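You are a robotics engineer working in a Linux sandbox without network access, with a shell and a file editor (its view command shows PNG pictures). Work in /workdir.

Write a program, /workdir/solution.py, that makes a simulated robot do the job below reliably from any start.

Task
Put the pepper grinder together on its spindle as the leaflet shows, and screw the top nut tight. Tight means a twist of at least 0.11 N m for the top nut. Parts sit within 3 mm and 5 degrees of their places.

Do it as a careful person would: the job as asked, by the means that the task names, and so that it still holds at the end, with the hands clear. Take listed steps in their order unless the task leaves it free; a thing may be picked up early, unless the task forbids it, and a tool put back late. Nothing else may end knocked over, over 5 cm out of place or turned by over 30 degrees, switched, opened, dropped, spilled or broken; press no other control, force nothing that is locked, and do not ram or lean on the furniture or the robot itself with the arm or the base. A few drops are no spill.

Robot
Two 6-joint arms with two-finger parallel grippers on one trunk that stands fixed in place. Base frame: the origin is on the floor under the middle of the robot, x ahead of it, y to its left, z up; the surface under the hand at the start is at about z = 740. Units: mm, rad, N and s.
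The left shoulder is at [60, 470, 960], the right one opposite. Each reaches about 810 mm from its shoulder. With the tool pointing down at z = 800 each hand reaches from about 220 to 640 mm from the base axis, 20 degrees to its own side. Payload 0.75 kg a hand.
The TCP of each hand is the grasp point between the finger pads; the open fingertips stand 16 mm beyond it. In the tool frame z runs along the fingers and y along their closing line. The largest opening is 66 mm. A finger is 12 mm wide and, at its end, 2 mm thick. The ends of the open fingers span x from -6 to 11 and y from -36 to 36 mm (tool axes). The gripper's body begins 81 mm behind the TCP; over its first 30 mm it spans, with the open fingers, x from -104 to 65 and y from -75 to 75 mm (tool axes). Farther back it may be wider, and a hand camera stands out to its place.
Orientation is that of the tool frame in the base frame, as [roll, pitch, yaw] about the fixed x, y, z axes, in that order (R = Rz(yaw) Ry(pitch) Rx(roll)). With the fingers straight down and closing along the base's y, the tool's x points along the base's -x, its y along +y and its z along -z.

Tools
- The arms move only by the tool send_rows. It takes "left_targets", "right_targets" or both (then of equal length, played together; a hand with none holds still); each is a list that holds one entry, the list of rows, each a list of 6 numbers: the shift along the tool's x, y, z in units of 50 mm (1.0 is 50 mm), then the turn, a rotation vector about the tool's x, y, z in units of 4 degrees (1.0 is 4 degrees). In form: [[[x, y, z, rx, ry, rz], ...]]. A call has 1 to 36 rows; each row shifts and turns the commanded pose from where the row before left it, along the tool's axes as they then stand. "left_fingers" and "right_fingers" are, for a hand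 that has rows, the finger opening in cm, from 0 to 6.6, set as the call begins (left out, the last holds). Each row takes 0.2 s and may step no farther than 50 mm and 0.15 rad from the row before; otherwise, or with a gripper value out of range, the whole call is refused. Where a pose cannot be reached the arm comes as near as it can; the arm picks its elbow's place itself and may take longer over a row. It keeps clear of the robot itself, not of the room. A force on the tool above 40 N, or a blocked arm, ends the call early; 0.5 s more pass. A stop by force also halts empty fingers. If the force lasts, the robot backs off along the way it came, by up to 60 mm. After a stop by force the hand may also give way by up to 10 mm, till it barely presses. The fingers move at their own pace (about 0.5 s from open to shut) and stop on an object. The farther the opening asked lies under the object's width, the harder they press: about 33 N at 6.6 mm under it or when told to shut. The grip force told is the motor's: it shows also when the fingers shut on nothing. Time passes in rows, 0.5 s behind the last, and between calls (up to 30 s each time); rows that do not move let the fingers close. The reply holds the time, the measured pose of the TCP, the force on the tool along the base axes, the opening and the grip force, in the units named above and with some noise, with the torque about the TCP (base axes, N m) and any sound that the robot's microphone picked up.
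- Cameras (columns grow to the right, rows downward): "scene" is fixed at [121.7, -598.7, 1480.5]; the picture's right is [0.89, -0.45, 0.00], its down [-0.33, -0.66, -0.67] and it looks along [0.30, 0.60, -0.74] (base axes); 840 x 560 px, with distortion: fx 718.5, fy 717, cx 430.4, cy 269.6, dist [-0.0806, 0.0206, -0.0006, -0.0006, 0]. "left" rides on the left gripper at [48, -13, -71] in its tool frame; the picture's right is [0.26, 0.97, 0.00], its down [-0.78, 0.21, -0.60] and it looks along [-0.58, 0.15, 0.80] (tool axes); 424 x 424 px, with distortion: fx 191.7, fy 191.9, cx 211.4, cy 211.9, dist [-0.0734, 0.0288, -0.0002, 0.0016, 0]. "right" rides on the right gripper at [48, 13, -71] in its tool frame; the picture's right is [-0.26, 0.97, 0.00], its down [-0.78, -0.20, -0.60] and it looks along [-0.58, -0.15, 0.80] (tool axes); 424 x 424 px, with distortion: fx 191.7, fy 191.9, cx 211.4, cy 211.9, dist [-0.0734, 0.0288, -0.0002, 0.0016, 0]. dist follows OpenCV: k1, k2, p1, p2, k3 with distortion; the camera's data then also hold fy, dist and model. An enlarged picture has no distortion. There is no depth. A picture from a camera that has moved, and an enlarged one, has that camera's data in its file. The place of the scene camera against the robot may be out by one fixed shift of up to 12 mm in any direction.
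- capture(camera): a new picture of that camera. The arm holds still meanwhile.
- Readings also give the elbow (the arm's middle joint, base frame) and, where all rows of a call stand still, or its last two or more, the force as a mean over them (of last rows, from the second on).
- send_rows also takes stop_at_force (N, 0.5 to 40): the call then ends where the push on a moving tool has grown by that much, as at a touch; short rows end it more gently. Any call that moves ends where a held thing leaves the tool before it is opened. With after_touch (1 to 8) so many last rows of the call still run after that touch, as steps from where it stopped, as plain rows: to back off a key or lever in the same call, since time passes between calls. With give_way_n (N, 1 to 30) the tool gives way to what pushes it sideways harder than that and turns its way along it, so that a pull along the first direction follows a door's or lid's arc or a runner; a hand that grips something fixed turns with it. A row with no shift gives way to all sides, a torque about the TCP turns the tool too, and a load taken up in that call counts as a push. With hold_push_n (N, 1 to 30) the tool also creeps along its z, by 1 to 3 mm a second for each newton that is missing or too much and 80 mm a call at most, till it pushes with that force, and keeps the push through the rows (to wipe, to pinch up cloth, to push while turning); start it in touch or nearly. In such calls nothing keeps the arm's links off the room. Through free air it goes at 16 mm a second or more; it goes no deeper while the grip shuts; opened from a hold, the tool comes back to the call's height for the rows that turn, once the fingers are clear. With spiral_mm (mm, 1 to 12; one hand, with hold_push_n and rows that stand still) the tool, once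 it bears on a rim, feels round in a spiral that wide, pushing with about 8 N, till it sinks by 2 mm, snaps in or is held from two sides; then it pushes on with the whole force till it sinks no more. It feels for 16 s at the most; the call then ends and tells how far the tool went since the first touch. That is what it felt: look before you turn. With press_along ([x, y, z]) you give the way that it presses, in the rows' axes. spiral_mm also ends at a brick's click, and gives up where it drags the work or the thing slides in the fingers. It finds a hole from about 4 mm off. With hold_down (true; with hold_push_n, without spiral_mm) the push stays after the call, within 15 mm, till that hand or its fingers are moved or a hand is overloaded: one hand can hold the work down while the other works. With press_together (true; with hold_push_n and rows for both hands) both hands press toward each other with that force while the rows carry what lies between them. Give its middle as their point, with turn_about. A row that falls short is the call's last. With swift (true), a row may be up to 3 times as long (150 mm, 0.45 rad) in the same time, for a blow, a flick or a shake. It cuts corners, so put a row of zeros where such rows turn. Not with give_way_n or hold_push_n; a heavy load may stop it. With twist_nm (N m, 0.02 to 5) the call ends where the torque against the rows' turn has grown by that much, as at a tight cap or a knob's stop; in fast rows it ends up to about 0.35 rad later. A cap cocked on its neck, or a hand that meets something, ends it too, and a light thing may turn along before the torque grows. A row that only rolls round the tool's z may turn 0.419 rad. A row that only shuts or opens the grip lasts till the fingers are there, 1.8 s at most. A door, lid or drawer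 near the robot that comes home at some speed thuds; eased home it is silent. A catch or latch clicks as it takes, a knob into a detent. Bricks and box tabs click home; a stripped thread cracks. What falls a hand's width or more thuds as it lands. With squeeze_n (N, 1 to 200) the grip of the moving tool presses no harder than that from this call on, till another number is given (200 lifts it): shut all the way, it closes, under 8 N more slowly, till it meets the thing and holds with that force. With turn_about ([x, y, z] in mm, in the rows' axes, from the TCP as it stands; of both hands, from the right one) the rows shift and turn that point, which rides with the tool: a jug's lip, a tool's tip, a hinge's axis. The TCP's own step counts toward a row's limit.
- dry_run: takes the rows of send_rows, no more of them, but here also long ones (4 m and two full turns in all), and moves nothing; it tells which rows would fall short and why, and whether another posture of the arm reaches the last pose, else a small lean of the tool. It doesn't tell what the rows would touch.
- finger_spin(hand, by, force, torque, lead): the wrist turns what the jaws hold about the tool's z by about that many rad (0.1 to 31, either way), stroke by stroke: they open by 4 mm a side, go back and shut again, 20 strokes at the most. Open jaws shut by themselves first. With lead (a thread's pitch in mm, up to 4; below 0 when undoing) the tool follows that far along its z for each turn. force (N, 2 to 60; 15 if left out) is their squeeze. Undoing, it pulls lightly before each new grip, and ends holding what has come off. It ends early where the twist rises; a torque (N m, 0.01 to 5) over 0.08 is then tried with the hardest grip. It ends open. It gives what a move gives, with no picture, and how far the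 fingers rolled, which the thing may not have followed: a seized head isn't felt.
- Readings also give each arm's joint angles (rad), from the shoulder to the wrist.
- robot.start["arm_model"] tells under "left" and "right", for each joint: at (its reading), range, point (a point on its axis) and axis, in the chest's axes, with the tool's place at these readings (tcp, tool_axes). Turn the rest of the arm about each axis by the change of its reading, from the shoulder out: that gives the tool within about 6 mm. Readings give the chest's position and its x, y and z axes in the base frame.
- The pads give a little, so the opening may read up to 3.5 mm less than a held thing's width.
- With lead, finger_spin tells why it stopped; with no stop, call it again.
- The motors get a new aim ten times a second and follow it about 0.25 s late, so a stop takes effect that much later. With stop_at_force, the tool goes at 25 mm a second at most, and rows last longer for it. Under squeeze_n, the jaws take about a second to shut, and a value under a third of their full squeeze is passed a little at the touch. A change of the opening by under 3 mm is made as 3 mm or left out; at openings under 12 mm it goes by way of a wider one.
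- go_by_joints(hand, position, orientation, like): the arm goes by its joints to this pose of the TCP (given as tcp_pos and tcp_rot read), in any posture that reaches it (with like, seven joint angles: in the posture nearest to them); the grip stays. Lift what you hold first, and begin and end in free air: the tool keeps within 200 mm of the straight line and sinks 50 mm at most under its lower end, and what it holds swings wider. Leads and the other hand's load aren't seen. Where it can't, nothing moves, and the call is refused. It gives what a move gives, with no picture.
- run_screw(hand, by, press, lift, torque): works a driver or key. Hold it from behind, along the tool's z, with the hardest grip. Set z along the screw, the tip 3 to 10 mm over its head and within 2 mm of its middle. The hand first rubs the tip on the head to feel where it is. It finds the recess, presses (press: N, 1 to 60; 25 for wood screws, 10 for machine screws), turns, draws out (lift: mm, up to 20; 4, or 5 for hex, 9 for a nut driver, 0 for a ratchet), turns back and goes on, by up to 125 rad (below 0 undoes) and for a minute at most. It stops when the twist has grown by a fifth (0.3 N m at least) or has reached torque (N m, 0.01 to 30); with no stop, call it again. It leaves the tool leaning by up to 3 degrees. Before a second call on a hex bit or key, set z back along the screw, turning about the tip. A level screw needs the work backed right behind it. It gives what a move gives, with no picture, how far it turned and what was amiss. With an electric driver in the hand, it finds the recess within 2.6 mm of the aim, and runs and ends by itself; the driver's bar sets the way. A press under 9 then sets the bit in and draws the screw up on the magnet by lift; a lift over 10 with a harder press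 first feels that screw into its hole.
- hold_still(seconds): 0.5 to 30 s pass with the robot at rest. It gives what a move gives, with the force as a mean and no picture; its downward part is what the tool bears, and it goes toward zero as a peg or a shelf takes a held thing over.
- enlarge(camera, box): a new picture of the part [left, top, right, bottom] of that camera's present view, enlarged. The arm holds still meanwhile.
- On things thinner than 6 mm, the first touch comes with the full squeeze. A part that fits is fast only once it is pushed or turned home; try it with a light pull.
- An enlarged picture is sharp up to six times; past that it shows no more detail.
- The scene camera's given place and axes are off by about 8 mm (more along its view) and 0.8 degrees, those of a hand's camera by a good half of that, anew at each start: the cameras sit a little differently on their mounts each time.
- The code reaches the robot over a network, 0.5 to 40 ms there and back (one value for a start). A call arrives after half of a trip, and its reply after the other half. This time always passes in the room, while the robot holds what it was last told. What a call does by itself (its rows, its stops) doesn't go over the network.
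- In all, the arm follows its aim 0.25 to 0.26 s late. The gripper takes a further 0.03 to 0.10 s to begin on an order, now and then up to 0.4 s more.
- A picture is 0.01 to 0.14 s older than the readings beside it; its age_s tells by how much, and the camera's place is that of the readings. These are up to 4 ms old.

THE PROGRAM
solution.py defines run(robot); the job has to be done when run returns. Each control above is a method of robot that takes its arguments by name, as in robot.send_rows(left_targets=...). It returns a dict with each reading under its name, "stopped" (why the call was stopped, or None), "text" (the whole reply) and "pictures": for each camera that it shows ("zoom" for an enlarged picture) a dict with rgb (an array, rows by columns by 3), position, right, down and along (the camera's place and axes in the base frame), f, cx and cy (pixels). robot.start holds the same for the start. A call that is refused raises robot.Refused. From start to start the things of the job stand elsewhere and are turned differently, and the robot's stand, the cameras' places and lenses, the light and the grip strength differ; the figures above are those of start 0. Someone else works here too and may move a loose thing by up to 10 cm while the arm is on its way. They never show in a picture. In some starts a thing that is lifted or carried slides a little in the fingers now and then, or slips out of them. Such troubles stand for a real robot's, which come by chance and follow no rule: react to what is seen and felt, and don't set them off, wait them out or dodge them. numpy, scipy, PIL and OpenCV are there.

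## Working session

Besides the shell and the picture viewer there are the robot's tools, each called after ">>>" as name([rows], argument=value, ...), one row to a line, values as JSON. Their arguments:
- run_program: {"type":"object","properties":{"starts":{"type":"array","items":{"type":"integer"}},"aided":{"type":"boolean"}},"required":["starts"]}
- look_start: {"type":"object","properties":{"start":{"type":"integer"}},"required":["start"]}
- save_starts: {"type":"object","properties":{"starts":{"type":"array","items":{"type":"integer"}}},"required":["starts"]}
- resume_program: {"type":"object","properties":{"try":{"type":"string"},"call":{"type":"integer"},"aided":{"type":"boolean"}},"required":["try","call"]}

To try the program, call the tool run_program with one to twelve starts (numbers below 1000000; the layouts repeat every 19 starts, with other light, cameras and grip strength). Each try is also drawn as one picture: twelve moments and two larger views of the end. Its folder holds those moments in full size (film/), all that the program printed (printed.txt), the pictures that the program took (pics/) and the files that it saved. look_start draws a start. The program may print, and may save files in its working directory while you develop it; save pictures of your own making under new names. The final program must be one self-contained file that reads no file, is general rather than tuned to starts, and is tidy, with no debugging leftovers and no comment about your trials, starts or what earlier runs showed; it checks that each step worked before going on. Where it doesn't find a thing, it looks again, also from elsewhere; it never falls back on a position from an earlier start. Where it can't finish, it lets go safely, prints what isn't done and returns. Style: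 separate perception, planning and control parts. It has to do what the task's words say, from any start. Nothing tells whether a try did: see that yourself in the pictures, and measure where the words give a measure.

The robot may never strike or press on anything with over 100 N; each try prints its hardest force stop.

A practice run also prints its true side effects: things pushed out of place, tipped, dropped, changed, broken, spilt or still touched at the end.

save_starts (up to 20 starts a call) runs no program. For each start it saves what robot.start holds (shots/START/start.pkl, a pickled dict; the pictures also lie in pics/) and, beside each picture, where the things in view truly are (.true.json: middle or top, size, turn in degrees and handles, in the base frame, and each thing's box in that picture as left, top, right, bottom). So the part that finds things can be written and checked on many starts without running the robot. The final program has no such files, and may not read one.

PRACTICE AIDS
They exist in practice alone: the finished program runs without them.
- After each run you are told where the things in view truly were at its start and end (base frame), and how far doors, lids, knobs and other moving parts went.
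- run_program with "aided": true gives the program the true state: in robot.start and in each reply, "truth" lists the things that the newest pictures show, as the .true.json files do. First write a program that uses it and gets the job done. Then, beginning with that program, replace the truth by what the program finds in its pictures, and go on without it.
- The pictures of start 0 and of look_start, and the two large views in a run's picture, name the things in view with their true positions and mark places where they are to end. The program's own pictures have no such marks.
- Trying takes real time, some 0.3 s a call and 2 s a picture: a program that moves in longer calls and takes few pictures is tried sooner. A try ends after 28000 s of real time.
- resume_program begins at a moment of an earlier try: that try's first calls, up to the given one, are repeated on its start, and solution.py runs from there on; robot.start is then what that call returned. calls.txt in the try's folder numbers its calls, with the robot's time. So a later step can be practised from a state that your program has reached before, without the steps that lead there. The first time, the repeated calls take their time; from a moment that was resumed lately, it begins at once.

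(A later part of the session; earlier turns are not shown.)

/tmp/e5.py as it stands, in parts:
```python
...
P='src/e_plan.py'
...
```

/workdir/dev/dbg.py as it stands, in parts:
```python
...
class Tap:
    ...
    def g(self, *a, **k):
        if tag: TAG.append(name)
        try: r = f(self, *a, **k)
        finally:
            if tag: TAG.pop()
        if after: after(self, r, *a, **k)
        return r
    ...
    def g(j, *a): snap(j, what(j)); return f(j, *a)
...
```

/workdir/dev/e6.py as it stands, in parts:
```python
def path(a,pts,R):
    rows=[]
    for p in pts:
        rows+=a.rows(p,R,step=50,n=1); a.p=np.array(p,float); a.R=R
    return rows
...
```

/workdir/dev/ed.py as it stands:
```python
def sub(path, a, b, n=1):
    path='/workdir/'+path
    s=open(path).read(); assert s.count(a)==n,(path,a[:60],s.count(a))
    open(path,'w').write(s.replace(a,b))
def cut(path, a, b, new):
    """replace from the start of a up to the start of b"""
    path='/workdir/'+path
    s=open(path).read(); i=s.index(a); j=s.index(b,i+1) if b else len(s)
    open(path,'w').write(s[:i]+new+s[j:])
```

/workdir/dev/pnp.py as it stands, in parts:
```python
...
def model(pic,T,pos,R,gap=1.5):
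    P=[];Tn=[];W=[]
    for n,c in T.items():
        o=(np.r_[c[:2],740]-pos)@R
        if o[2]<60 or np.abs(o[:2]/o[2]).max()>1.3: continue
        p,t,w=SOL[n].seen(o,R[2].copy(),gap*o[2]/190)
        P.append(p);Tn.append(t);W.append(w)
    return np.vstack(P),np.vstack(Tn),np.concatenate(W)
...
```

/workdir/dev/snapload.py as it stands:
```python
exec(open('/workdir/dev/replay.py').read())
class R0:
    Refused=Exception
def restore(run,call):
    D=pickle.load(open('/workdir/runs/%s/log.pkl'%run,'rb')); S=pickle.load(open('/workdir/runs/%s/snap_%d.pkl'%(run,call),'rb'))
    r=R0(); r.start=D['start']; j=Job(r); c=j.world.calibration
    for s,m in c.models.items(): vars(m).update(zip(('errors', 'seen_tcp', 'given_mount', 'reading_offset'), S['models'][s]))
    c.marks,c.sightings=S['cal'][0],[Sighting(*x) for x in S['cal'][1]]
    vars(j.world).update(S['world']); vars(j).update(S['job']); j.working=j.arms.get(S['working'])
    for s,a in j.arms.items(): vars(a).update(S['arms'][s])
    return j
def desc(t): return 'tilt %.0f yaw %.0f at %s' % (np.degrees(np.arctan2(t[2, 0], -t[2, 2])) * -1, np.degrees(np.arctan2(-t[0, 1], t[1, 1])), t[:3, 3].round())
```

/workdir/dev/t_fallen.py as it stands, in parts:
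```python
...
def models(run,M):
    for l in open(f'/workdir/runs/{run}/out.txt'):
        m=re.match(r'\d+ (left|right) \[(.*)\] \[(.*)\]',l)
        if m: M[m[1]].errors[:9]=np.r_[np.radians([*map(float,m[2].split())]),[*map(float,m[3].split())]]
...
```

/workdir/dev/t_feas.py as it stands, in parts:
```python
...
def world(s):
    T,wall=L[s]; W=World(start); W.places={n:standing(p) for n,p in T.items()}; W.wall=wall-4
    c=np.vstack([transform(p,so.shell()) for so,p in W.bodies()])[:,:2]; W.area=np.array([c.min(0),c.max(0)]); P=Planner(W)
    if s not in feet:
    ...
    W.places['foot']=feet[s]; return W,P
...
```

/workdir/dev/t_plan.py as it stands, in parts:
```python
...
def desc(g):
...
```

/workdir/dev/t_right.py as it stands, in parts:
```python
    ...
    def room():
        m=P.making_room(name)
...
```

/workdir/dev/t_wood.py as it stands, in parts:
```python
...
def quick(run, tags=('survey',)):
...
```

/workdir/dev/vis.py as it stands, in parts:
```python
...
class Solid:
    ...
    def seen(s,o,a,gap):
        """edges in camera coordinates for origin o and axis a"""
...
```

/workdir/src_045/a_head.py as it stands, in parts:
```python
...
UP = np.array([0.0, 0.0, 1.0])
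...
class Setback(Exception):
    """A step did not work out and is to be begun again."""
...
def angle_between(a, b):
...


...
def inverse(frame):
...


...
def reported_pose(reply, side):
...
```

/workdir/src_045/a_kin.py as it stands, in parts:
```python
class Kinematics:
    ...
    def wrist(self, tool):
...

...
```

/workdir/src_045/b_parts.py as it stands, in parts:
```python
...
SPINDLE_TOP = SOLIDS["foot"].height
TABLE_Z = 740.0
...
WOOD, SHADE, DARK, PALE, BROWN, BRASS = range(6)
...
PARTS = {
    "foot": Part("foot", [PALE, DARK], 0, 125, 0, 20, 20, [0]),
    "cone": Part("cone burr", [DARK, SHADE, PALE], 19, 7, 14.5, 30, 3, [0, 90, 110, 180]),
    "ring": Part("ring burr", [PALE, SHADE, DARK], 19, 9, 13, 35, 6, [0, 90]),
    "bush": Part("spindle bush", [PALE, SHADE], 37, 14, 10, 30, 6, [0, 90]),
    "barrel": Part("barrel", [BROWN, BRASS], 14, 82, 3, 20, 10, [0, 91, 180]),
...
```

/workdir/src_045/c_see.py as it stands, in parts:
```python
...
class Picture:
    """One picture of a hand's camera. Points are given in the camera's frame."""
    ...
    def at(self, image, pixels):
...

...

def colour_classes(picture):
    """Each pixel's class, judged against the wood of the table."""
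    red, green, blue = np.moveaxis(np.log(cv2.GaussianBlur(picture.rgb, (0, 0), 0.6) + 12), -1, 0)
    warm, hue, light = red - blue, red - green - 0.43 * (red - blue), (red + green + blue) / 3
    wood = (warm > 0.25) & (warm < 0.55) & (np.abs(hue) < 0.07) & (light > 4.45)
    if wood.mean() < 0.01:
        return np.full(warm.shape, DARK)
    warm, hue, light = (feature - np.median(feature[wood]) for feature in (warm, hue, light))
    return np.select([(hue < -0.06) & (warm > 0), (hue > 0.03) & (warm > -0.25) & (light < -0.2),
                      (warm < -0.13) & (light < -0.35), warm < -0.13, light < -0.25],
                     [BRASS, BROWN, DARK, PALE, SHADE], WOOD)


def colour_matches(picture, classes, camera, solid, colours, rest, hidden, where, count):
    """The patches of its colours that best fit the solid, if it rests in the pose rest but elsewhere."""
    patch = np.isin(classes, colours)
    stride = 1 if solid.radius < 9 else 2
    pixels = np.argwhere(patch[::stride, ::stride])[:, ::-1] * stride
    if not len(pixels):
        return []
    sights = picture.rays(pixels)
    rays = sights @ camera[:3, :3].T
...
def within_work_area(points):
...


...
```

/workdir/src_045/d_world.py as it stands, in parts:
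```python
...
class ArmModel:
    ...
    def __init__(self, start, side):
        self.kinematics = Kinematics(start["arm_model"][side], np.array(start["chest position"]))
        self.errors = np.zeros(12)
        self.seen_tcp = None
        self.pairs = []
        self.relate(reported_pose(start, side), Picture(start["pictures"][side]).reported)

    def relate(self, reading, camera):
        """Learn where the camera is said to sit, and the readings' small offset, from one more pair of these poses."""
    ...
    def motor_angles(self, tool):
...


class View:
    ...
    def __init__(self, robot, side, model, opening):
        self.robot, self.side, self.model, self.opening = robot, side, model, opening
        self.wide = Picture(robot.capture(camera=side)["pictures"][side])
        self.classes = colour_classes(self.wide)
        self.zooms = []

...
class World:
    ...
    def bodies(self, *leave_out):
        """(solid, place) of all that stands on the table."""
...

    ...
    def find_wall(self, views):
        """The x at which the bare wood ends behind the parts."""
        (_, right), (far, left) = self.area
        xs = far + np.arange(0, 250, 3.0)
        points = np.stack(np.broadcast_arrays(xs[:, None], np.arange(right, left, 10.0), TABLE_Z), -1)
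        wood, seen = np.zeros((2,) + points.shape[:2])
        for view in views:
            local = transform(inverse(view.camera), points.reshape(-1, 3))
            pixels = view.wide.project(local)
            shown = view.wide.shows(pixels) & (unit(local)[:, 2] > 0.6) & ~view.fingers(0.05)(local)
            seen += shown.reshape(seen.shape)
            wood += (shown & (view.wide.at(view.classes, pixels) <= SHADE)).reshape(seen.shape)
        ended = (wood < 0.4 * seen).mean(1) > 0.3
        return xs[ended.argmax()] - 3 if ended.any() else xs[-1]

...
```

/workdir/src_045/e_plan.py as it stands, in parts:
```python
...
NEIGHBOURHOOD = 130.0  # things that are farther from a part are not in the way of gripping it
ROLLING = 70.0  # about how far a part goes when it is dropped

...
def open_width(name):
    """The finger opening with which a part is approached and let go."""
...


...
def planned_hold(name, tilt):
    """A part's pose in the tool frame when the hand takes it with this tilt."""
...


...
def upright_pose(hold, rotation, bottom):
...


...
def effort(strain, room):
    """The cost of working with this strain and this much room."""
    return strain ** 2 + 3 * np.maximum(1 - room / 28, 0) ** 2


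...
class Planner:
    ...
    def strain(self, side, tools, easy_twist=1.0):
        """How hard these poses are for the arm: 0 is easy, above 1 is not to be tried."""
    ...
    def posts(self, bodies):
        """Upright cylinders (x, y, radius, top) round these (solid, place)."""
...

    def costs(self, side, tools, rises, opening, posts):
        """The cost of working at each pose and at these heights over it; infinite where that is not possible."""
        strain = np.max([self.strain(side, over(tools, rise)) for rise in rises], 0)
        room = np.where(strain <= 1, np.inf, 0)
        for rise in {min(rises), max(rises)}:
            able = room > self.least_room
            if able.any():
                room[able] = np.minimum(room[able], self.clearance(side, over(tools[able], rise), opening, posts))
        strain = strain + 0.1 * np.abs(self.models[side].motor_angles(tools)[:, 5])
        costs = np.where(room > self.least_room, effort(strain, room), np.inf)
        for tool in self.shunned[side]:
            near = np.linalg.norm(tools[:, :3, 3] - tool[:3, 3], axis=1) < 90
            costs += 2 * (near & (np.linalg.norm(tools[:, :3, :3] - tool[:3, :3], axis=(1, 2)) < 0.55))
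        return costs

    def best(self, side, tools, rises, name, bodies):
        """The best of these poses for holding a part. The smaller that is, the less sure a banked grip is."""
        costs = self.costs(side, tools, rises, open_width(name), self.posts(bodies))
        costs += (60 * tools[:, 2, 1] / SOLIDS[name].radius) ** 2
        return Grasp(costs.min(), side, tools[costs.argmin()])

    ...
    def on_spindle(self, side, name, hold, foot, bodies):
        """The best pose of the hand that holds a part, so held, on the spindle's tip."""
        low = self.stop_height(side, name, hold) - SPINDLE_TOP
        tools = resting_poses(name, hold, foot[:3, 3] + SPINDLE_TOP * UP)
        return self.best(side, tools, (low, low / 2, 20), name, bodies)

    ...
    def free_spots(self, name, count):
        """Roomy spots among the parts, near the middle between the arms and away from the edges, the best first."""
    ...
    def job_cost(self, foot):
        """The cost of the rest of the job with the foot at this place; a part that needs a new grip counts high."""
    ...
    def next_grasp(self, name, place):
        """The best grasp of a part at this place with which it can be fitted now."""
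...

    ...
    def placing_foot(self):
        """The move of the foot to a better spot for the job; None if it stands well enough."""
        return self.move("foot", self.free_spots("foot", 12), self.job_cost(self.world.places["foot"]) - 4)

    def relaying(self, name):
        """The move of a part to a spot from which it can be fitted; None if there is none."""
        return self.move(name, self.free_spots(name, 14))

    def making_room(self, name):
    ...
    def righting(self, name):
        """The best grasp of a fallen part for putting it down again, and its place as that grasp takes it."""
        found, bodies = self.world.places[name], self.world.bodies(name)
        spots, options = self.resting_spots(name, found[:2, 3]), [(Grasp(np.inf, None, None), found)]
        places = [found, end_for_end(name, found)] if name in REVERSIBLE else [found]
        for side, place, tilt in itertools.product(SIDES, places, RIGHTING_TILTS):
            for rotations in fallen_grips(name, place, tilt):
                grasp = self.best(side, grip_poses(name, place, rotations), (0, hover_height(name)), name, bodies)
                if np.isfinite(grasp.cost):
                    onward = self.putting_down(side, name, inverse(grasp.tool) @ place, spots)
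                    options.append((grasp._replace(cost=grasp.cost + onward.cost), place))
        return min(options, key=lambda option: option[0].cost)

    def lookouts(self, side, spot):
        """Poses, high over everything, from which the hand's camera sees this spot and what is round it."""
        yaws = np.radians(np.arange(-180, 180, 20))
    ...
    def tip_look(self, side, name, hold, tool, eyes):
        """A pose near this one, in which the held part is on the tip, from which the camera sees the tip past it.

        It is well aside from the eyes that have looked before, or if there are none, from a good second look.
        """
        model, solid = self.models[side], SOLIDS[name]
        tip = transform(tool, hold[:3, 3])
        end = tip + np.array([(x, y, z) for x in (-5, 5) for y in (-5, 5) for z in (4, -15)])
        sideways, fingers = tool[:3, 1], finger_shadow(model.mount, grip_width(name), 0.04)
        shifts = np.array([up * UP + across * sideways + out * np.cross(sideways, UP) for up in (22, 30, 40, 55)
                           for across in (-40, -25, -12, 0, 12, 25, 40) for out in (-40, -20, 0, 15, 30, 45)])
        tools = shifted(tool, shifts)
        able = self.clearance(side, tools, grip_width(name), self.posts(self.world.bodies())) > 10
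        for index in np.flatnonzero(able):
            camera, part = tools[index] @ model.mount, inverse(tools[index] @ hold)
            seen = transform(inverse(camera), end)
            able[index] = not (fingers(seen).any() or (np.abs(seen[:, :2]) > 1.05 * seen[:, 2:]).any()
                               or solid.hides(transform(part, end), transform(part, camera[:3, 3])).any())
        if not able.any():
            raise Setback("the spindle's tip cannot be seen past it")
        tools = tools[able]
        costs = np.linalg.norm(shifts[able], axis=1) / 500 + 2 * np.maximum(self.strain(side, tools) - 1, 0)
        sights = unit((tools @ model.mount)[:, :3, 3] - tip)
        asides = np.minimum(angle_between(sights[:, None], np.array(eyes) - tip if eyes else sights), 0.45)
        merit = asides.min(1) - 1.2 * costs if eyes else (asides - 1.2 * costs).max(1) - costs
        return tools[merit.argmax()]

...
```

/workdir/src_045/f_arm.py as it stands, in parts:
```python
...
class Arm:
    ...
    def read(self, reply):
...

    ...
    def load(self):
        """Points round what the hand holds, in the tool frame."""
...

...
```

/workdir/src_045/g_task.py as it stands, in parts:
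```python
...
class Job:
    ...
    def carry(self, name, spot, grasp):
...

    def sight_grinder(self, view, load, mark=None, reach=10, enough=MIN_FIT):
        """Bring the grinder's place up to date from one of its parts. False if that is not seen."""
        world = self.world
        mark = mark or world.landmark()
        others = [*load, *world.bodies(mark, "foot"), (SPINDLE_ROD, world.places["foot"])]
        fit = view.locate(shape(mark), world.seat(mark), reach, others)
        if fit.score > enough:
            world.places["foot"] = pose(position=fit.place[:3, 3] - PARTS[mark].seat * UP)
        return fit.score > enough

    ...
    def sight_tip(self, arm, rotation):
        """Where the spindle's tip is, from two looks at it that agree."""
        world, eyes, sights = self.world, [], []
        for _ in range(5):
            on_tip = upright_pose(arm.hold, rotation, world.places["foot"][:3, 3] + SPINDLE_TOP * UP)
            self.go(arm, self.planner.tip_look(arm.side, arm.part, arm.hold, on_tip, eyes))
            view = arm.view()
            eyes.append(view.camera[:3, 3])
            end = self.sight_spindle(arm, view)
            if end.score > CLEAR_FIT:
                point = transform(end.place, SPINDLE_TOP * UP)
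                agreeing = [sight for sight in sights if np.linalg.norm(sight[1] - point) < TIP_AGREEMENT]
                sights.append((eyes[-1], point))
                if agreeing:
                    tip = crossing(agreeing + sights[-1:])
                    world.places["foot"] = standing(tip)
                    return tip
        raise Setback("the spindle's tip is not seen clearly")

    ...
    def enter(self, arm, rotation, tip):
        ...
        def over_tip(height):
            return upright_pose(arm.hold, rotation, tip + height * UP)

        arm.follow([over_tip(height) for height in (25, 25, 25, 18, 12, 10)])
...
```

```bash
cd /workdir && python3 - <<'EOF'
import sys; sys.path.insert(0,'dev')
from ed import *
cut('src/c_see.py','def colour_classes(picture):','def colour_matches(','''def colour_features(picture):
    """Each pixel's warmth, hue and lightness."""
    red, green, blue = np.moveaxis(np.log(cv2.GaussianBlur(picture.rgb, (0, 0), 0.6) + 12), -1, 0)
    return np.stack([red - blue, red - green - 0.43 * (red - blue), (red + green + blue) / 3], -1)


def wood_colour(picture):
    """The features of the table's wood, which is the warmest of the large bright things in a picture from above."""
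    pixels = np.argwhere(np.ones(picture.size))[::5]
    rays, eye = picture.rays(pixels) @ picture.reported[:3, :3].T, picture.reported[:3, 3]
    spots = eye + rays * (TABLE_Z - eye[2]) / np.minimum(rays[:, 2:], -1e-3)
    features = picture.at(colour_features(picture), pixels[within_work_area(spots)])
    bright = features[features[:, 2] > np.percentile(features[:, 2], 90) - 0.6]
    return np.median(bright[np.abs(bright[:, 0] - np.percentile(bright[:, 0], 85)) < 0.08], 0)


def colour_classes(picture, wood):
    """Each pixel's class, judged against what is like the wood in this picture."""
    features = colour_features(picture) - wood
    like = (np.abs(features) < (0.1, 0.05, 0.5)).all(-1)
    warm, hue, light = np.moveaxis(features - (np.median(features[like], 0) if like.mean() > 0.01 else 0), -1, 0)
    return np.select([(hue < -0.06) & (warm > 0), (hue > 0.03) & (warm > -0.25) & (light < -0.2),
                      (warm < -0.13) & (light < -0.35), warm < -0.13, light < -0.25],
                     [BRASS, BROWN, DARK, PALE, SHADE], WOOD)


''')
sub('src/d_world.py','''        self.relate(reported_pose(start, side), Picture(start["pictures"][side]).reported)
''','''        picture = Picture(start["pictures"][side])
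        self.wood = wood_colour(picture)
        self.relate(reported_pose(start, side), picture.reported)
''')
sub('src/d_world.py','colour_classes(self.wide)','colour_classes(self.wide, model.wood)')
sub('src/d_world.py','''        """The x at which the bare wood ends behind the parts."""
        (_, right), (far, left) = self.area
        xs = far + np.arange(0, 250, 3.0)''','''        """The x at which the bare wood ends behind the parts; just behind them if that is not seen."""
        (_, right), (far, left) = self.area
        xs = far + np.arange(0, 250, 3.0)''')
sub('src/d_world.py','if ended.any() else xs[-1]','if ended.any() else far + 15')
EOF
grep -n "colour_classes" -r src dev/*.py | cut -c1-160
cat > dev/t_wall2.py <<'EOF'
__n=__name__; __name__='x'
exec(open('/workdir/dev/t_wood.py').read())
for run in sys.argv[1:]:
    run=os.path.basename(run)
    j,V,D=quick(run,None)
    S=[v for v in V if v.rec['tag']=='survey']
    # how the reference differs from the old one in all pictures
    d=[];sh=[]
    for v in V[::3]:
        F=colour_features(v.wide); w=(F[...,0]>.25)&(F[...,0]<.55)&(abs(F[...,1])<.07)&(F[...,2]>4.45)
        like=(np.abs(F-v.model.wood)<(0.1,0.05,0.5)).all(-1); sh.append(like.mean())
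        if w.mean()>.01 and like.any(): d.append(np.median(F[like],0)-np.median(F[w],0))
    d=np.array(d)
    print(run,'%.0f %.0f'%(j.world.wall,j.world.find_wall(S)),'least share %.2f'%min(sh),'dmax',abs(d).max(0),'dmed',np.median(abs(d),0),flush=True)
EOF
time python3 dev/t_wall2.py runs/04[3-7]_start*
```

```text
src/c_see.py:185:def colour_classes(picture, wood):
src/d_world.py:59:        self.classes = colour_classes(self.wide, model.wood)
dev/e8.py:29:            robot.tag='survey'; pic=Picture(robot.capture(camera=s)['pictures'][s]); C=colour_classes(pic); hid=finger_shadow(a.M,66,.05)
dev/t_det.py:9:        pic=Picture(p['p']); C=colour_classes(pic); m=MO[s,p['side']]
043_start40 576 576 least share 0.16 dmax [0.   0.   0.03] dmed [0. 0. 0.]
043_start41 581 581 least share 0.21 dmax [0.05 0.01 0.19] dmed [0.03 0.   0.04]
043_start42 574 574 least share 0.20 dmax [0.   0.   0.04] dmed [0. 0. 0.]
043_start43 582 582 least share 0.20 dmax [0.   0.   0.01] dmed [0. 0. 0.]
043_start44 577 577 least share 0.18 dmax [0.01 0.   0.04] dmed [0.   0.   0.01]
043_start45 529 529 least share 0.17 dmax [0.01 0.   0.03] dmed [0.   0.   0.01]
043_start46 626 623 least share 0.17 dmax [0.   0.   0.04] dmed [0.   0.   0.01]
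043_start47 622 622 least share 0.20 dmax [0.   0.   0.05] dmed [0. 0. 0.]
044_start48 568 568 least share 0.16 dmax [0.   0.   0.01] dmed [0. 0. 0.]
044_start49 575 575 least share 0.17 dmax [0.02 0.   0.13] dmed [0.   0.   0.01]
044_start50 465 465 least share 0.15 dmax [0.03 0.   0.04] dmed [0.01 0.   0.01]
044_start51 581 581 least share 0.20 dmax [0.01 0.   0.04] dmed [0.   0.   0.01]
044_start52 520 520 least share 0.17 dmax [0.01 0.   0.07] dmed [0.   0.   0.01]
044_start53 578 578 least share 0.06 dmax [0.02 0.   0.02] dmed [0. 0. 0.]
044_start54 526 526 least share 0.14 dmax [0.01 0.   0.03] dmed [0.   0.   0.01]
044_start55 528 528 least share 0.15 dmax [0.01 0.   0.02] dmed [0.   0.   0.01]
045_start53 577 577 least share 0.16 dmax [0.01 0.   0.03] dmed [0. 0. 0.]
045_start56 520 520 least share 0.15 dmax [0.   0.   0.05] dmed [0. 0. 0.]
045_start57 576 576 least share 0.17 dmax [0.01 0.   0.12] dmed [0.   0.   0.01]
045_start58 532 532 least share 0.12 dmax [0.   0.   0.03] dmed [0. 0. 0.]
045_start59 576 576 least share 0.13 dmax [0.01 0.   0.03] dmed [0.   0.   0.01]
045_start60 580 580 least share 0.17 dmax [0.   0.   0.02] dmed [0. 0. 0.]
045_start61 575 575 least share 0.19 dmax [0.   0.   0.06] dmed [0.   0.   0.01]
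045_start62 581 581 least share 0.21 dmax [0.01 0.   0.05] dmed [0.   0.   0.01]
046_start63 577 577 least share 0.19 dmax [0.   0.   0.07] dmed [0. 0. 0.]
046_start64 531 531 least share 0.15 dmax [0.01 0.   0.03] dmed [0. 0. 0.]
046_start65 627 627 least share 0.17 dmax [0.01 0.   0.11] dmed [0.   0.   0.01]
046_start66 622 622 least share 0.22 dmax [0.   0.   0.01] dmed [0. 0. 0.]
046_start67 567 567 least share 0.16 dmax [0.01 0.   0.08] dmed [0.   0.   0.01]
046_start68 577 577 least share 0.12 dmax [0.04 0.01 0.16] dmed [0.01 0.   0.01]
046_start69 463 463 least share 0.15 dmax [0.   0.   0.02] dmed [0. 0. 0.]
046_start70 581 581 least share 0.22 dmax [0.02 0.   0.04] dmed [0.   0.   0.01]
047_start71 520 520 least share 0.16 dmax [0.   0.   0.03] dmed [0. 0. 0.]
047_start72 577 577 least share 0.14 dmax [0.01 0.   0.02] dmed [0. 0. 0.]
047_start73 525 525 least share 0.19 dmax [0.   0.   0.01] dmed [0. 0. 0.]
047_start74 741 525 least share 0.15 dmax [0.26 0.01 0.07] dmed [0.11 0.   0.04]
047_start75 521 521 least share 0.16 dmax [0.   0.   0.07] dmed [0.   0.   0.01]
047_start76 575 575 least share 0.18 dmax [0.   0.   0.02] dmed [0. 0. 0.]
047_start77 534 534 least share 0.11 dmax [0.01 0.   0.03] dmed [0.   0.   0.01]
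047_start78 576 576 least share 0.15 dmax [0.   0.   0.01] dmed [0. 0. 0.]
real	1m3.849s
user	1m2.567s
sys	0m1.263s
```

```bash
cd /workdir && cat > dev/t_strain.py <<'EOF'
exec(open('/workdir/dev/snapload.py').read())
import glob,re
rows=[]
for run in sorted(glob.glob('/workdir/runs/04[2-7]_start*')):
    run=os.path.basename(run)
    call=min(int(re.findall(r'snap_(\d+)',f)[0]) for f in glob.glob('/workdir/runs/%s/snap_*.pkl'%run))
    j=restore(run,call); D=pickle.load(open(f'/workdir/runs/{run}/log.pkl','rb'))
    L=open(f'/workdir/runs/{run}/out.txt').read().split('\n')
    cur=None; gos=[]
    for l in L:
        if 'PICKED' in l: gos=[]; part=l.split()[2]
        m=re.match(r'(\d+) +([lr]) (\w*) rows \d+ \[(.*?)\] miss \[(.*?)\]',l)
        if m:
            n=int(m[1]); miss=np.array(m[5].split(),float); side='left' if m[2]=='l' else 'right'
            if m[3]=='go': gos.append(miss)
            if m[3]=='enter' and cur is None: cur=dict(n=n,side=side,z=[],gos=gos[-2:],part=part); gos=[]
            if m[3]=='settle' and cur is not None: cur['z'].append(miss); cur['last']=n
        if '  ENTER' in l and cur:
            a=j.arms[cur['side']]; a.read(D['log'][cur.get('last',cur['n'])-1]['r']); t=a.tool
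            k=a.model.kinematics; reach=np.linalg.norm(k.wrist(t)-k.shoulder)
            z=np.array(cur['z'] or [np.zeros(3)])
            rows.append((j.planner.strain(cur['side'],t[None])[0],reach,len(cur['z']),z[:,2].min(),min([g[2] for g in cur['gos']] or [0]),'True' in l,run,cur['n'],cur['part'],cur['side'])); cur=None
pickle.dump(rows,open('/tmp/strain.pkl','wb'))
R=np.array([r[:6] for r in rows],float)
for a,b in [(0,480),(480,520),(520,550),(550,565),(565,575),(575,585),(585,592),(592,700)]:
    s=R[(R[:,1]>=a)&(R[:,1]<b)]
    if len(s): print(a,b,len(s),'settles %.1f max %d'%(s[:,2].mean(),s[:,2].max()),'zmin mean %.1f worst %.1f'%(s[:,3].mean(),s[:,3].min()),'go sag mean %.1f worst %.1f'%(s[:,4].mean(),s[:,4].min()),'ok %.2f'%s[:,5].mean())
for r in rows:
    if not r[5] or r[4]<-17 or r[3]<-8: print(np.round(r[:5],1),r[5:])
EOF
python3 dev/t_strain.py
```

```text
0 480 84 settles 3.9 max 14 zmin mean -0.6 worst -3.8 go sag mean -6.8 worst -15.1 ok 0.99
480 520 121 settles 4.2 max 8 zmin mean -0.8 worst -5.9 go sag mean -8.3 worst -18.3 ok 0.98
520 550 87 settles 5.0 max 8 zmin mean -1.5 worst -8.4 go sag mean -8.5 worst -21.1 ok 0.93
550 565 44 settles 4.9 max 8 zmin mean -1.6 worst -6.8 go sag mean -8.8 worst -19.0 ok 0.93
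565 575 20 settles 5.3 max 8 zmin mean -1.7 worst -5.1 go sag mean -8.2 worst -19.5 ok 0.85
575 585 17 settles 5.6 max 8 zmin mean -3.7 worst -8.4 go sag mean -6.4 worst -21.6 ok 0.88
585 592 11 settles 6.2 max 8 zmin mean -6.9 worst -19.9 go sag mean -13.9 worst -30.0 ok 1.00
592 700 6 settles 9.0 max 14 zmin mean -43.9 worst -57.7 go sag mean -20.4 worst -22.0 ok 0.00
[  0.7 584.4   4.   -4.1 -17.7] (True, '042_start28', 237, 'ring', 'left')
[  0.9 591.9   8.  -10.  -19.2] (True, '042_start28', 422, 'head', 'left')
[  0.  494.1   8.   -0.9 -18.3] (True, '042_start36', 350, 'guide', 'left')
[  0.3 561.6   8.   -3.4  -1.8] (False, '042_start37', 546, 'nut', 'right')
[  0.1 555.4   1.    0.6 -17.4] (True, '042_start39', 214, 'ring', 'left')
[  0.1 552.6   5.   -3.  -19. ] (True, '042_start39', 409, 'head', 'left')
[  0.  491.7   8.   -0.5  -3.2] (False, '043_start41', 182, 'cone', 'right')
[  0.  546.8   8.   -4.1   1. ] (False, '043_start42', 418, 'head', 'left')
[  0.  546.9   7.   -8.4  -8.4] (True, '043_start42', 451, 'head', 'left')
[  0.  534.5   8.   -0.3 -20.2] (False, '043_start44', 189, 'cone', 'right')
[  0.  534.7   1.   -0.7 -17.6] (True, '043_start44', 253, 'ring', 'right')
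[  0.  545.4   8.   -1.5 -17.4] (True, '043_start46', 445, 'collar', 'right')
[  0.  548.8   8.   -0.7 -18.8] (True, '043_start46', 520, 'nut', 'left')
[  0.7 582.3   3.   -1.7 -17.7] (True, '044_start48', 345, 'guide', 'right')
[  0.8 586.1   7.    0.5 -18.5] (True, '044_start48', 386, 'head', 'right')
[  0.  532.8   8.   -0.3 -12.1] (False, '044_start51', 287, 'bush', 'left')
[  0.4 568.7   8.   -0.7 -11.4] (False, '044_start55', 504, 'nut', 'right')
[  0.4 566.5   6.   -0.2   3.4] (False, '044_start55', 529, 'nut', 'right')
[  0.6 579.3   3.   -6.3 -19.3] (False, '045_start53', 162, 'cone', 'left')
[  0.7 582.1   8.   -2.3   0.2] (False, '045_start53', 191, 'cone', 'left')
[  0.  457.6   8.   -0.8  -6.2] (False, '045_start53', 419, 'guide', 'right')
[  0.6 579.2   8.   -8.4 -21.6] (True, '045_start57', 364, 'guide', 'right')
[  0.2 556.4   4.   -3.  -18.2] (True, '045_start58', 223, 'ring', 'left')
[  0.2 557.6   6.   -2.2 -17.1] (True, '045_start60', 234, 'ring', 'left')
[  0.3 563.    1.    0.3 -17.9] (True, '045_start61', 158, 'cone', 'left')
[  0.  547.5   8.   -1.2 -17.8] (False, '045_start61', 370, 'head', 'left')
[  0.1 554.5   2.   -0.  -13.8] (False, '045_start61', 501, 'nut', 'right')
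[  0.  544.6   3.   -3.  -21.1] (True, '046_start63', 182, 'cone', 'right')
[  0.  544.2   8.   -1.8  -0.6] (False, '046_start64', 357, 'guide', 'right')
[  0.  533.8   2.   -0.4 -17.5] (True, '046_start65', 468, 'collar', 'right')
[  0.  545.1   8.   -5.1 -11.9] (False, '046_start65', 553, 'nut', 'left')
[  0.8 588.1   2.  -19.9  -4.3] (True, '046_start66', 242, 'ring', 'left')
[  0.8 589.4   7.  -10.3 -20.7] (True, '046_start66', 429, 'head', 'left')
[  0.8 586.    4.   -8.  -19.3] (True, '046_start67', 395, 'head', 'right')
[  0.4 568.8   3.   -1.8 -18.8] (True, '046_start68', 506, 'nut', 'left')
[  0.5 573.    2.    0.5 -19.5] (True, '047_start72', 153, 'cone', 'left')
[  0.8 586.5   7.   -2.5 -30. ] (True, '047_start72', 244, 'bush', 'left')
[  0.  511.7   8.   -2.7 -13.3] (False, '047_start73', 262, 'bush', 'left')
[  0.  491.5   8.   -0.6 -11.1] (False, '047_start74', 387, 'guide', 'left')
[  0.8 586.1   8.   -7.4 -22.7] (True, '047_start76', 366, 'guide', 'right')
[  1.1 604.6  14.  -18.3 -22. ] (False, '047_start76', 450, 'collar', 'right')
[  1.1 605.2   8.  -57.7 -20.9] (False, '047_start76', 481, 'collar', 'right')
[  1.1 604.2   8.  -39.9 -19.4] (False, '047_start76', 504, 'collar', 'right')
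[  1.1 604.1   8.  -48.2 -18.8] (False, '047_start76', 527, 'collar', 'right')
[  1.1 603.    8.  -45.4 -21.6] (False, '047_start76', 550, 'collar', 'right')
[  1.1 604.2   8.  -53.6 -19.7] (False, '047_start76', 573, 'collar', 'right')
[  0.4 565.6   2.   -0.3  -1.6] (False, '047_start76', 690, 'nut', 'left')
[  0.1 551.7   1.    0.9   2.2] (False, '047_start78', 246, 'ring', 'right')
[  0.  529.    7.   -0.9 -17.2] (True, '047_start78', 622, 'nut', 'left')
```

```bash
cd /workdir && python3 - <<'EOF'
import sys; sys.path.insert(0,'dev')
from ed import *
sub('src/e_plan.py','''    """The cost of working with this strain and this much room."""
    return strain ** 2 + 3 * np.maximum(1 - room / 28, 0) ** 2
''','''    """The cost of working with this strain and this much room."""
    return strain ** 2 + 3 * np.maximum(1 - room / 28, 0) ** 2
''')
sub('src/e_plan.py','''        strain = strain + 0.1 * np.abs(self.models[side].motor_angles(tools)[:, 5])
        costs = np.where(room > self.least_room, effort(strain, room), np.inf)
''','''        roll = np.abs(self.models[side].motor_angles(tools)[:, 5])
        costs = effort(strain + 0.1 * roll, room) + fineness * np.maximum(strain - STEADY_STRAIN, 0)
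        costs[room <= self.least_room] = np.inf
''')
sub('src/e_plan.py','''    def costs(self, side, tools, rises, opening, posts):
        """The cost of working at each pose and at these heights over it; infinite where that is not possible."""
''','''    def costs(self, side, tools, rises, opening, posts, fineness=0.0):
        """The cost of working at each pose and at these heights over it; infinite where that is not possible.

        fineness is how much it counts that an arm near its limits does not come to rest where it is sent.
        """
''')
sub('src/e_plan.py','''    def best(self, side, tools, rises, name, bodies):''','''    def best(self, side, tools, rises, name, bodies, fineness=0.0):''')
sub('src/e_plan.py','''open_width(name), self.posts(bodies))
''','''open_width(name), self.posts(bodies), fineness)
''')
sub('src/e_plan.py','''(low, low / 2, 20), name, bodies)''','''(low, low / 2, 20), name, bodies, 20.0)''')
sub('src/e_plan.py','''ROLLING = 70.0''','''STEADY_STRAIN, MAX_STRAIN = 0.7, 1.1
ROLLING = 70.0''')
sub('src/e_plan.py','STEADY_STRAIN','EASY_STRAIN',2)
sub('src/e_plan.py','''    def relaying(self, name):
        """The move of a part to a spot from which it can be fitted; None if there is none."""
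        return self.move(name, self.free_spots(name, 14))
''','''    def relaying(self, name, cost):
        """The move of a part to a spot from which it is fitted at well under this cost; None if there is none."""
        return self.move(name, self.free_spots(name, 14), cost - DETOUR) if cost > DETOUR else None
''')
sub('src/e_plan.py','''self.job_cost(self.world.places["foot"]) - 4)''','''self.job_cost(self.world.places["foot"]) - DETOUR)''')
sub('src/e_plan.py','''ROLLING = 70.0''','''DETOUR = 4.0  # what it must save to move a thing first
ROLLING = 70.0''')
sub('src/e_plan.py','for up in (22, 30, 40, 55)','for up in (28, 34, 42, 55)')
sub('src/g_task.py','''            if np.isfinite(grasp.cost):
                break
            move = self.planner.relaying(name)
            if move:
                self.carry(*move)
            else:
''','''            move = self.planner.relaying(name, grasp.cost)
            if move:
                self.carry(*move)
            elif np.isfinite(grasp.cost):
                break
            else:
''')
sub('src/g_task.py','''            on_tip = upright_pose(arm.hold, rotation, world.places["foot"][:3, 3] + SPINDLE_TOP * UP)
''','''            on_tip = self.threading_pose(arm, rotation, world.places["foot"][:3, 3] + SPINDLE_TOP * UP)
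''')
sub('src/g_task.py','''            return upright_pose(arm.hold, rotation, tip + height * UP)
''','''            return self.threading_pose(arm, rotation, tip + height * UP)
''')
sub('src/g_task.py','''    def sight_grinder(self''','''    def threading_pose(self, arm, rotation, bottom):
        """The hand's pose that has the held part upright with its bottom at this point."""
        tool = upright_pose(arm.hold, rotation, bottom)
        if self.planner.strain(arm.side, tool[None])[0] > MAX_STRAIN:
            raise Setback(f"the {PARTS[arm.part].title} has swung too far in the fingers")
        return tool

    def sight_grinder(self''')
EOF
cat dev/t_plan.py; cat dev/t_tips.py | head -30
```

```text
exec(open('/workdir/dev/replay.py').read())
L=pickle.load(open('/workdir/dev/layouts.pkl','rb')); start=pickle.load(open('/workdir/shots/0/start.pkl','rb'))
def desc(g):
    t=g.tool; return '%s%d/%d(%.1f)'%(g.side[0],round(np.degrees(np.arccos(min(1,-t[2,2])))),round(np.degrees(np.arctan2(-t[0,1],t[1,1]))),g.cost)
for s in map(int,sys.argv[1:]):
    T,wall=L[s]; t0=time.time(); W=World(start); W.places={n:standing(p) for n,p in T.items()}; W.wall=wall-4
    c=np.vstack([transform(p,so.shell()) for so,p in W.bodies()])[:,:2]; W.area=np.array([c.min(0),c.max(0)]); P=Planner(W)
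    out=[f'{s}: wall {wall:.0f} foot {T["foot"]}']; mv=P.placing_foot(); mv=mv and mv[1:]
    if mv: out.append(f'->{mv[0][:2,3].round()} {desc(mv[1])}'); W.places['foot']=mv[0]
    out.append('inset %.0f'%W.inset(W.places['foot'][:3,3])); out.append('T[%s %s]'%tuple(map(desc,P.tightening(W.places['foot']))))
    for n in list(PARTS)[1:]:
        if n not in W.places: continue
        g=P.next_grasp(n,W.places[n])
        if np.isinf(g.cost):
            try: sp,g=P.relaying(n)[1:]; out.append(f'RELAY {T[n]} {desc(g)}'); g=P.next_grasp(n,sp)
            except Failure as e: out.append(f'FAIL {n} {T[n]}'); del W.places[n]; continue
        out.append(n[:2]+':'+desc(g)); del W.places[n]; W.stack.append(n)
    print(*out,'%.0fs'%(time.time()-t0))
import re,glob,sys,numpy as np
np.set_printoptions(precision=2,suppress=True,linewidth=200)
rows=[];low=[]
for f in sorted(glob.glob('/workdir/runs/0[3-9]*/out.txt')):
    if f.split('/')[-2][:3] < (sys.argv[1] if len(sys.argv)>1 else '036'): continue
    cur=[];part=None;base=None
    for l in open(f):
        m=re.search(r'PICKED (\w+)',l)
        if m: part=m[1]
        m=re.search(r'locate sight_tip (\w+) (\S+) \[(.*?)\]',l)
        if m:
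            p=np.array(m[3].split(),float)
            if m[1]=='tip': cur.append((float(m[2]),p,base))
            elif m[1]!='ring': base=(float(m[2]),p)
        m=re.search(r'TIP \[(.*?)\]',l)
        if m:
            t=np.array(m[1].split(),float); a,b=cur[-2:]
            rows.append((f.split('/')[-2],l.split()[0],part,a[0],b[0],np.linalg.norm(a[1]-b[1]),t[2]-907,max(np.linalg.norm(t-a[1]),np.linalg.norm(t-b[1])),np.hypot(*(t-b[2][1])[:2]))); cur=[]
        m=re.search(r'LOWER (\w+) False (\S+)',l)
        if m: low.append((m[1],float(m[2]),f.split('/')[-2]))
A=np.array([r[3:] for r in rows]); print(len(A))
for q in (0,1,5,50,95,99,100): print(q,np.percentile(A,q,axis=0))
for r in rows:
    if min(r[3:5])<0.6 or r[5]>2.8 or abs(r[6])>4 or r[7]>3.2 or r[8]>3.5: print(r[:3],np.array(r[3:]))
for n in set(x[0] for x in low): print(n,sorted(x[1] for x in low if x[0]==n))
```

```bash
cd /workdir && python3 - <<'EOF'
import sys; sys.path.insert(0,'dev')
from ed import *
cut('dev/t_plan.py',"        if np.isinf(g.cost):","        out.append(n[:2]",'''        mv=P.relaying(n,g.cost)
        if mv: out.append(f'RELAY {T[n]} {desc(mv.grasp)} was {g.cost:.1f}'); W.places[n]=mv.spot; g=P.next_grasp(n,mv.spot)
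        if np.isinf(g.cost): out.append(f'FAIL {n} {T[n]}'); del W.places[n]; continue
        hold=inverse(g.tool)@W.places[n]; hold[:3,:3]=planned_hold(n,np.arccos(min(1,-g.tool[2,2])))[:3,:3]
        pl=W.places.pop(n); on=P.on_spindle(g.side,n,hold,W.places['foot'],W.bodies('foot',*W.stack)); 
        try:
            a=P.tip_look(g.side,n,hold,on.tool,[]); ea=(a@P.models[g.side].mount)[:3,3]; b=P.tip_look(g.side,n,hold,on.tool,[ea]); eb=(b@P.models[g.side].mount)[:3,3]; tp=W.places['foot'][:3,3]+167*UP
            out.append('[s%.1f a%.2f u%.0f,%.0f]'%(P.strain(g.side,on.tool[None])[0],angle_between(ea-tp,eb-tp),a[2,3]-on.tool[2,3],b[2,3]-on.tool[2,3]))
        except Setback as e: out.append('NOTIP')
        W.places[n]=pl
''')
EOF
(python3 dev/t_plan.py 0 1 2 3 4 5 6 7 8 9 > /tmp/a.txt 2>&1 &  python3 dev/t_plan.py 10 11 12 13 14 15 16 17 18 > /tmp/b.txt 2>&1; wait); cat /tmp/a.txt /tmp/b.txt
```

```text
0: wall 578 foot [ 365. -232.] ->[ 356. -117.] r0/40(0.0) inset 29 T[r0/-161(0.0) l75/-95(0.2)] [s0.0 a0.45 u28,28] co:r20/50(2.0) RELAY [383. 151.] l0/10(0.0) was inf [s0.0 a0.46 u28,28] ri:r35/30(0.9) [s0.5 a0.46 u28,28] bu:l30/-90(1.9) [s0.0 a0.46 u28,28] ba:r20/-20(0.0) [s0.0 a0.48 u28,28] gu:r20/80(0.0) [s0.0 a0.49 u28,28] he:r20/120(0.0) [s0.4 a0.45 u28,28] co:l30/-40(1.0) RELAY [462. -17.] l30/-40(0.1) was inf [s0.0 a0.52 u28,28] nu:r0/60(0.0) 13s
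1: wall 528 foot [ 432. -123.] ->[352. -96.] r20/50(0.0) inset 101 T[r0/-159(0.0) l75/-95(0.1)] [s0.0 a0.45 u28,28] co:r30/90(1.0) [s0.0 a0.45 u28,28] ri:l35/0(0.2) [s0.1 a0.46 u28,28] bu:l30/-10(0.1) [s0.2 a0.47 u28,28] ba:l35/0(0.7) [s0.0 a0.48 u28,28] gu:r20/120(0.1) [s0.1 a0.44 u28,28] he:l30/-100(0.4) [s0.0 a0.45 u28,28] co:r20/0(0.3) [s0.0 a0.52 u28,28] nu:r0/40(1.2) 11s
2: wall 578 foot [340. 161.] ->[380.  77.] l0/-50(0.0) inset 69 T[l0/98(0.0) r75/95(0.1)] [s0.0 a0.45 u28,28] co:l30/-90(0.2) [s0.0 a0.46 u28,28] ri:r35/100(0.1) [s0.0 a0.46 u28,28] bu:l30/-90(0.0) [s0.0 a0.46 u28,28] ba:l20/40(0.0) [s0.0 a0.45 u28,28] gu:r30/100(0.4) [s0.0 a0.49 u28,28] he:l20/30(0.0) [s0.0 a0.45 u28,28] co:r30/30(0.7) RELAY [532. 136.] l30/-10(0.3) was inf [s0.0 a0.51 u28,28] nu:l0/-60(0.7) 10s
3: wall 578 foot [ 451. -107.] ->[430. -72.] r10/40(0.0) inset 125 T[r0/-164(0.4) l75/-85(0.2)] [s0.0 a0.45 u28,28] co:r30/-40(0.1) [s0.2 a0.45 u28,28] ri:l35/-90(0.1) [s0.0 a0.46 u28,28] bu:r30/10(0.0) [s0.0 a0.46 u28,28] ba:r30/70(0.4) [s0.0 a0.48 u28,28] gu:r20/0(0.0) [s0.1 a0.45 u28,28] he:l35/-10(0.6) [s0.1 a0.45 u28,28] co:l35/-80(0.8) [s0.4 a0.52 u28,28] nu:r0/20(0.3) 11s
4: wall 578 foot [413. -79.] inset 112 T[r0/-163(0.1) l75/-90(0.2)] [s0.3 a0.45 u28,28] co:l30/-110(0.3) [s0.1 a0.45 u28,28] ri:l35/-60(0.5) [s0.0 a0.46 u28,28] bu:r30/-20(0.1) [s0.0 a0.48 u28,28] ba:r35/60(0.6) [s0.0 a0.48 u28,28] gu:r20/-20(0.0) [s0.1 a0.45 u28,28] he:l35/20(0.6) [s0.0 a0.45 u28,28] co:l35/-10(0.9) RELAY [423.  41.] l10/-40(0.0) was inf [s0.1 a0.52 u28,28] nu:r0/80(0.1) 13s
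5: wall 578 foot [476. -84.] ->[325. -18.] r20/40(0.0) inset 29 T[r0/-151(0.1) l75/-110(0.0)] [s0.0 a0.45 u28,28] co:l30/-20(0.7) [s0.0 a0.46 u28,28] ri:r35/110(0.3) [s0.0 a0.46 u28,28] bu:l30/-110(0.1) [s0.0 a0.46 u28,28] ba:l20/-100(0.0) [s0.0 a0.48 u28,28] gu:r20/70(0.0) [s0.0 a0.49 u28,28] he:l20/10(0.0) [s0.0 a0.45 u28,28] co:r20/110(0.0) [s0.0 a0.52 u28,28] nu:r0/20(0.0) 11s
6: wall 578 foot [ 410. -124.] ->[381.  63.] r30/10(0.0) inset 93 T[l0/97(0.0) r75/95(0.1)] [s0.0 a0.45 u28,28] co:r30/60(0.8) [s0.0 a0.46 u28,28] ri:r35/100(0.1) [s0.0 a0.45 u28,28] bu:r30/100(0.1) [s0.0 a0.46 u28,28] ba:l20/-80(0.0) [s0.0 a0.45 u28,28] gu:r30/-10(0.4) [s0.0 a0.49 u28,28] he:l20/-100(0.0) [s0.0 a0.45 u28,28] co:r30/0(0.4) RELAY [487. -34.] r35/80(0.1) was inf [s0.0 a0.51 u28,28] nu:l0/-110(0.2) 12s
7: wall 528 foot [414. -36.] ->[345.  15.] r20/50(0.0) inset 61 T[l0/91(0.3) r75/105(0.0)] [s0.0 a0.45 u28,28] co:l30/10(1.2) [s0.0 a0.45 u28,28] ri:l35/30(0.2) [s0.0 a0.46 u28,28] bu:r30/0(0.1) [s0.0 a0.46 u28,28] ba:l20/-70(0.0) [s0.0 a0.48 u28,28] gu:r20/-10(0.0) [s0.0 a0.49 u28,28] he:l20/-90(0.0) [s0.0 a0.44 u28,28] co:l20/30(0.0) [s0.3 a0.51 u28,28] nu:l0/-40(0.2) 11s
8: wall 628 foot [479. -49.] ->[413.  78.] r35/70(0.0) inset 61 T[l0/101(0.1) r75/90(0.2)] [s0.0 a0.45 u28,28] co:l30/-60(0.8) [s0.0 a0.45 u28,28] ri:l35/-20(0.1) [s0.0 a0.46 u28,28] bu:l30/-100(0.1) [s0.0 a0.46 u28,28] ba:l20/-110(0.4) [s0.0 a0.45 u28,28] gu:l35/-40(1.5) [s0.0 a0.49 u28,28] he:l20/-70(0.0) [s0.0 a0.45 u28,28] co:r35/-30(0.5) RELAY [ 454. -126.] r35/90(0.1) was inf [s0.1 a0.51 u28,28] nu:l0/-90(1.6) 11s
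9: wall 628 foot [ 511. -172.] ->[394. -94.] r20/30(0.0) inset 29 T[r0/-163(0.0) l75/-90(0.2)] [s0.0 a0.45 u28,28] co:r30/60(0.3) [s0.4 a0.47 u28,28] ri:l35/-90(0.6) [s0.0 a0.46 u28,28] bu:r30/20(0.1) [s0.0 a0.48 u28,28] ba:r35/50(0.6) [s0.0 a0.48 u28,28] gu:r20/-30(0.0) [s0.1 a0.45 u28,28] he:l35/10(0.6) [s0.0 a0.45 u28,28] co:r20/-20(0.0) FAIL nut [450. -75.] 8s
10: wall 578 foot [380. 135.] ->[414. -52.] l30/-10(0.0) inset 101 T[r0/-161(0.5) l75/-90(0.1)] [s0.0 a0.45 u28,28] co:l30/-90(0.2) [s0.0 a0.46 u28,28] ri:r35/-30(0.1) [s0.0 a0.46 u28,28] bu:l30/-80(0.0) [s0.1 a0.47 u28,28] ba:l35/20(0.6) [s0.0 a0.48 u28,28] gu:r20/-20(0.0) [s0.0 a0.49 u28,28] he:r20/100(0.4) [s0.0 a0.45 u28,28] co:r35/100(0.6) [s0.5 a0.52 u28,28] nu:r0/170(1.0) 10s
11: wall 578 foot [429.  18.] ->[382.  38.] l20/-50(0.0) inset 69 T[l0/96(0.3) r75/95(0.1)] [s0.0 a0.45 u28,28] co:l30/10(0.3) [s0.0 a0.46 u28,28] ri:r35/-30(0.1) [s0.0 a0.46 u28,28] bu:l20/70(0.9) [s0.0 a0.46 u28,28] ba:l20/10(0.0) [s0.1 a0.48 u28,28] gu:r20/60(0.1) [s0.0 a0.44 u28,28] he:l30/30(0.4) [s0.0 a0.44 u28,28] co:l20/-70(0.0) [s0.3 a0.51 u28,28] nu:l0/70(0.6) 9s
12: wall 478 foot [310. 104.] inset 57 T[l0/93(0.0) r75/100(0.1)] [s0.0 a0.45 u28,28] co:r30/120(0.1) [s0.0 a0.49 u28,28] ri:l20/40(0.8) [s0.0 a0.46 u28,28] bu:r30/120(0.0) [s0.0 a0.46 u28,28] ba:l20/-100(0.0) [s0.0 a0.45 u28,28] gu:r30/-30(0.4) [s0.0 a0.49 u28,28] he:l20/-80(0.0) [s0.0 a0.45 u28,28] co:r30/100(0.4) RELAY [ 307. -163.] r10/-10(0.0) was inf [s0.0 a0.51 u28,28] nu:l0/-60(0.0) 14s
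13: wall 578 foot [ 346. -307.] ->[378. -43.] r10/30(0.0) inset 61 T[r0/-158(0.2) l75/-100(0.1)] [s0.0 a0.45 u28,28] co:r30/80(0.2) [s0.0 a0.46 u28,28] ri:r35/80(0.3) [s0.0 a0.46 u28,28] bu:l30/0(0.0) [s0.0 a0.45 u28,28] ba:r20/10(0.0) [s0.0 a0.48 u28,28] gu:r20/30(0.2) [s0.2 a0.49 u28,28] he:l20/-70(0.1) [s0.0 a0.45 u28,28] co:r20/0(0.5) [s0.2 a0.52 u28,28] nu:r0/30(0.1) 10s
14: wall 528 foot [463. 100.] ->[370.  25.] l35/-10(0.0) inset 109 T[l0/94(0.4) r75/100(0.0)] [s0.0 a0.45 u28,28] co:l30/-70(0.2) [s0.0 a0.46 u28,28] ri:r35/110(0.2) [s0.0 a0.46 u28,28] bu:l30/-120(0.1) [s0.0 a0.46 u28,28] ba:l20/-70(0.0) [s0.0 a0.48 u28,28] gu:r20/80(0.0) [s0.0 a0.49 u28,28] he:l20/-110(0.0) [s0.0 a0.45 u28,28] co:r20/-20(0.0) [s0.4 a0.51 u28,28] nu:l0/-160(0.4) 11s
15: wall 578 foot [ 370. -146.] ->[ 398. -111.] r0/50(0.0) inset 93 T[r0/-164(0.0) l75/-85(0.4)] [s0.5 a0.47 u28,28] co:l35/20(0.7) [s0.0 a0.46 u28,28] ri:r35/80(0.1) [s0.4 a0.45 u28,28] bu:l35/30(0.5) [s0.0 a0.45 u28,28] ba:r20/50(0.1) [s0.0 a0.48 u28,28] gu:r20/-40(0.8) [s0.0 a0.49 u28,28] he:r20/60(0.0) [s0.0 a0.45 u28,28] co:r20/-10(0.0) RELAY [506.  49.] l30/-70(0.1) was inf [s0.0 a0.52 u28,28] nu:r0/80(0.0) 14s
16: wall 528 foot [303. 270.] ->[355.  41.] l0/-40(0.0) inset 93 T[l0/94(0.0) r75/100(0.0)] [s0.0 a0.45 u28,28] co:r30/120(0.2) [s0.0 a0.45 u28,28] ri:l30/-30(0.7) [s0.0 a0.45 u28,28] bu:l0/60(1.8) [s0.0 a0.46 u28,28] ba:l20/-80(0.0) [s0.0 a0.48 u28,28] gu:r20/-20(0.0) [s0.0 a0.49 u28,28] he:r20/50(0.3) [s0.0 a0.45 u28,28] co:r20/90(0.0) RELAY [287. -92.] l20/-80(0.1) was inf [s0.0 a0.51 u28,28] nu:l0/-40(0.0) 14s
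17: wall 528 foot [290. 213.] ->[316.  -0.] l10/-50(0.0) inset 61 T[r0/-150(0.2) l75/-110(0.0)] [s0.0 a0.45 u28,28] co:l30/-110(0.1) [s0.0 a0.46 u28,28] ri:r35/120(0.2) [s0.0 a0.45 u28,28] bu:l35/-110(0.3) [s0.0 a0.46 u28,28] ba:l20/20(0.0) [s0.0 a0.47 u28,28] gu:l20/-10(0.0) [s0.0 a0.49 u28,28] he:l20/-120(0.1) [s0.0 a0.44 u28,28] co:l20/-100(0.0) [s0.2 a0.52 u28,28] nu:r0/40(0.1) 12s
18: wall 528 foot [300.  92.] ->[368. -34.] l20/-70(0.0) inset 109 T[r0/-156(0.2) l75/-100(0.0)] [s0.0 a0.45 u28,28] co:l30/-100(0.1) [s0.0 a0.45 u28,28] ri:r30/-10(0.4) [s0.0 a0.46 u28,28] bu:r30/100(0.2) [s0.4 a0.46 u28,28] ba:l20/-20(0.3) [s0.0 a0.48 u28,28] gu:r20/80(0.0) [s0.0 a0.44 u28,28] he:l30/-90(0.4) [s0.0 a0.45 u28,28] co:r20/-40(0.0) [s0.2 a0.52 u28,28] nu:r0/40(0.2) 12s
```

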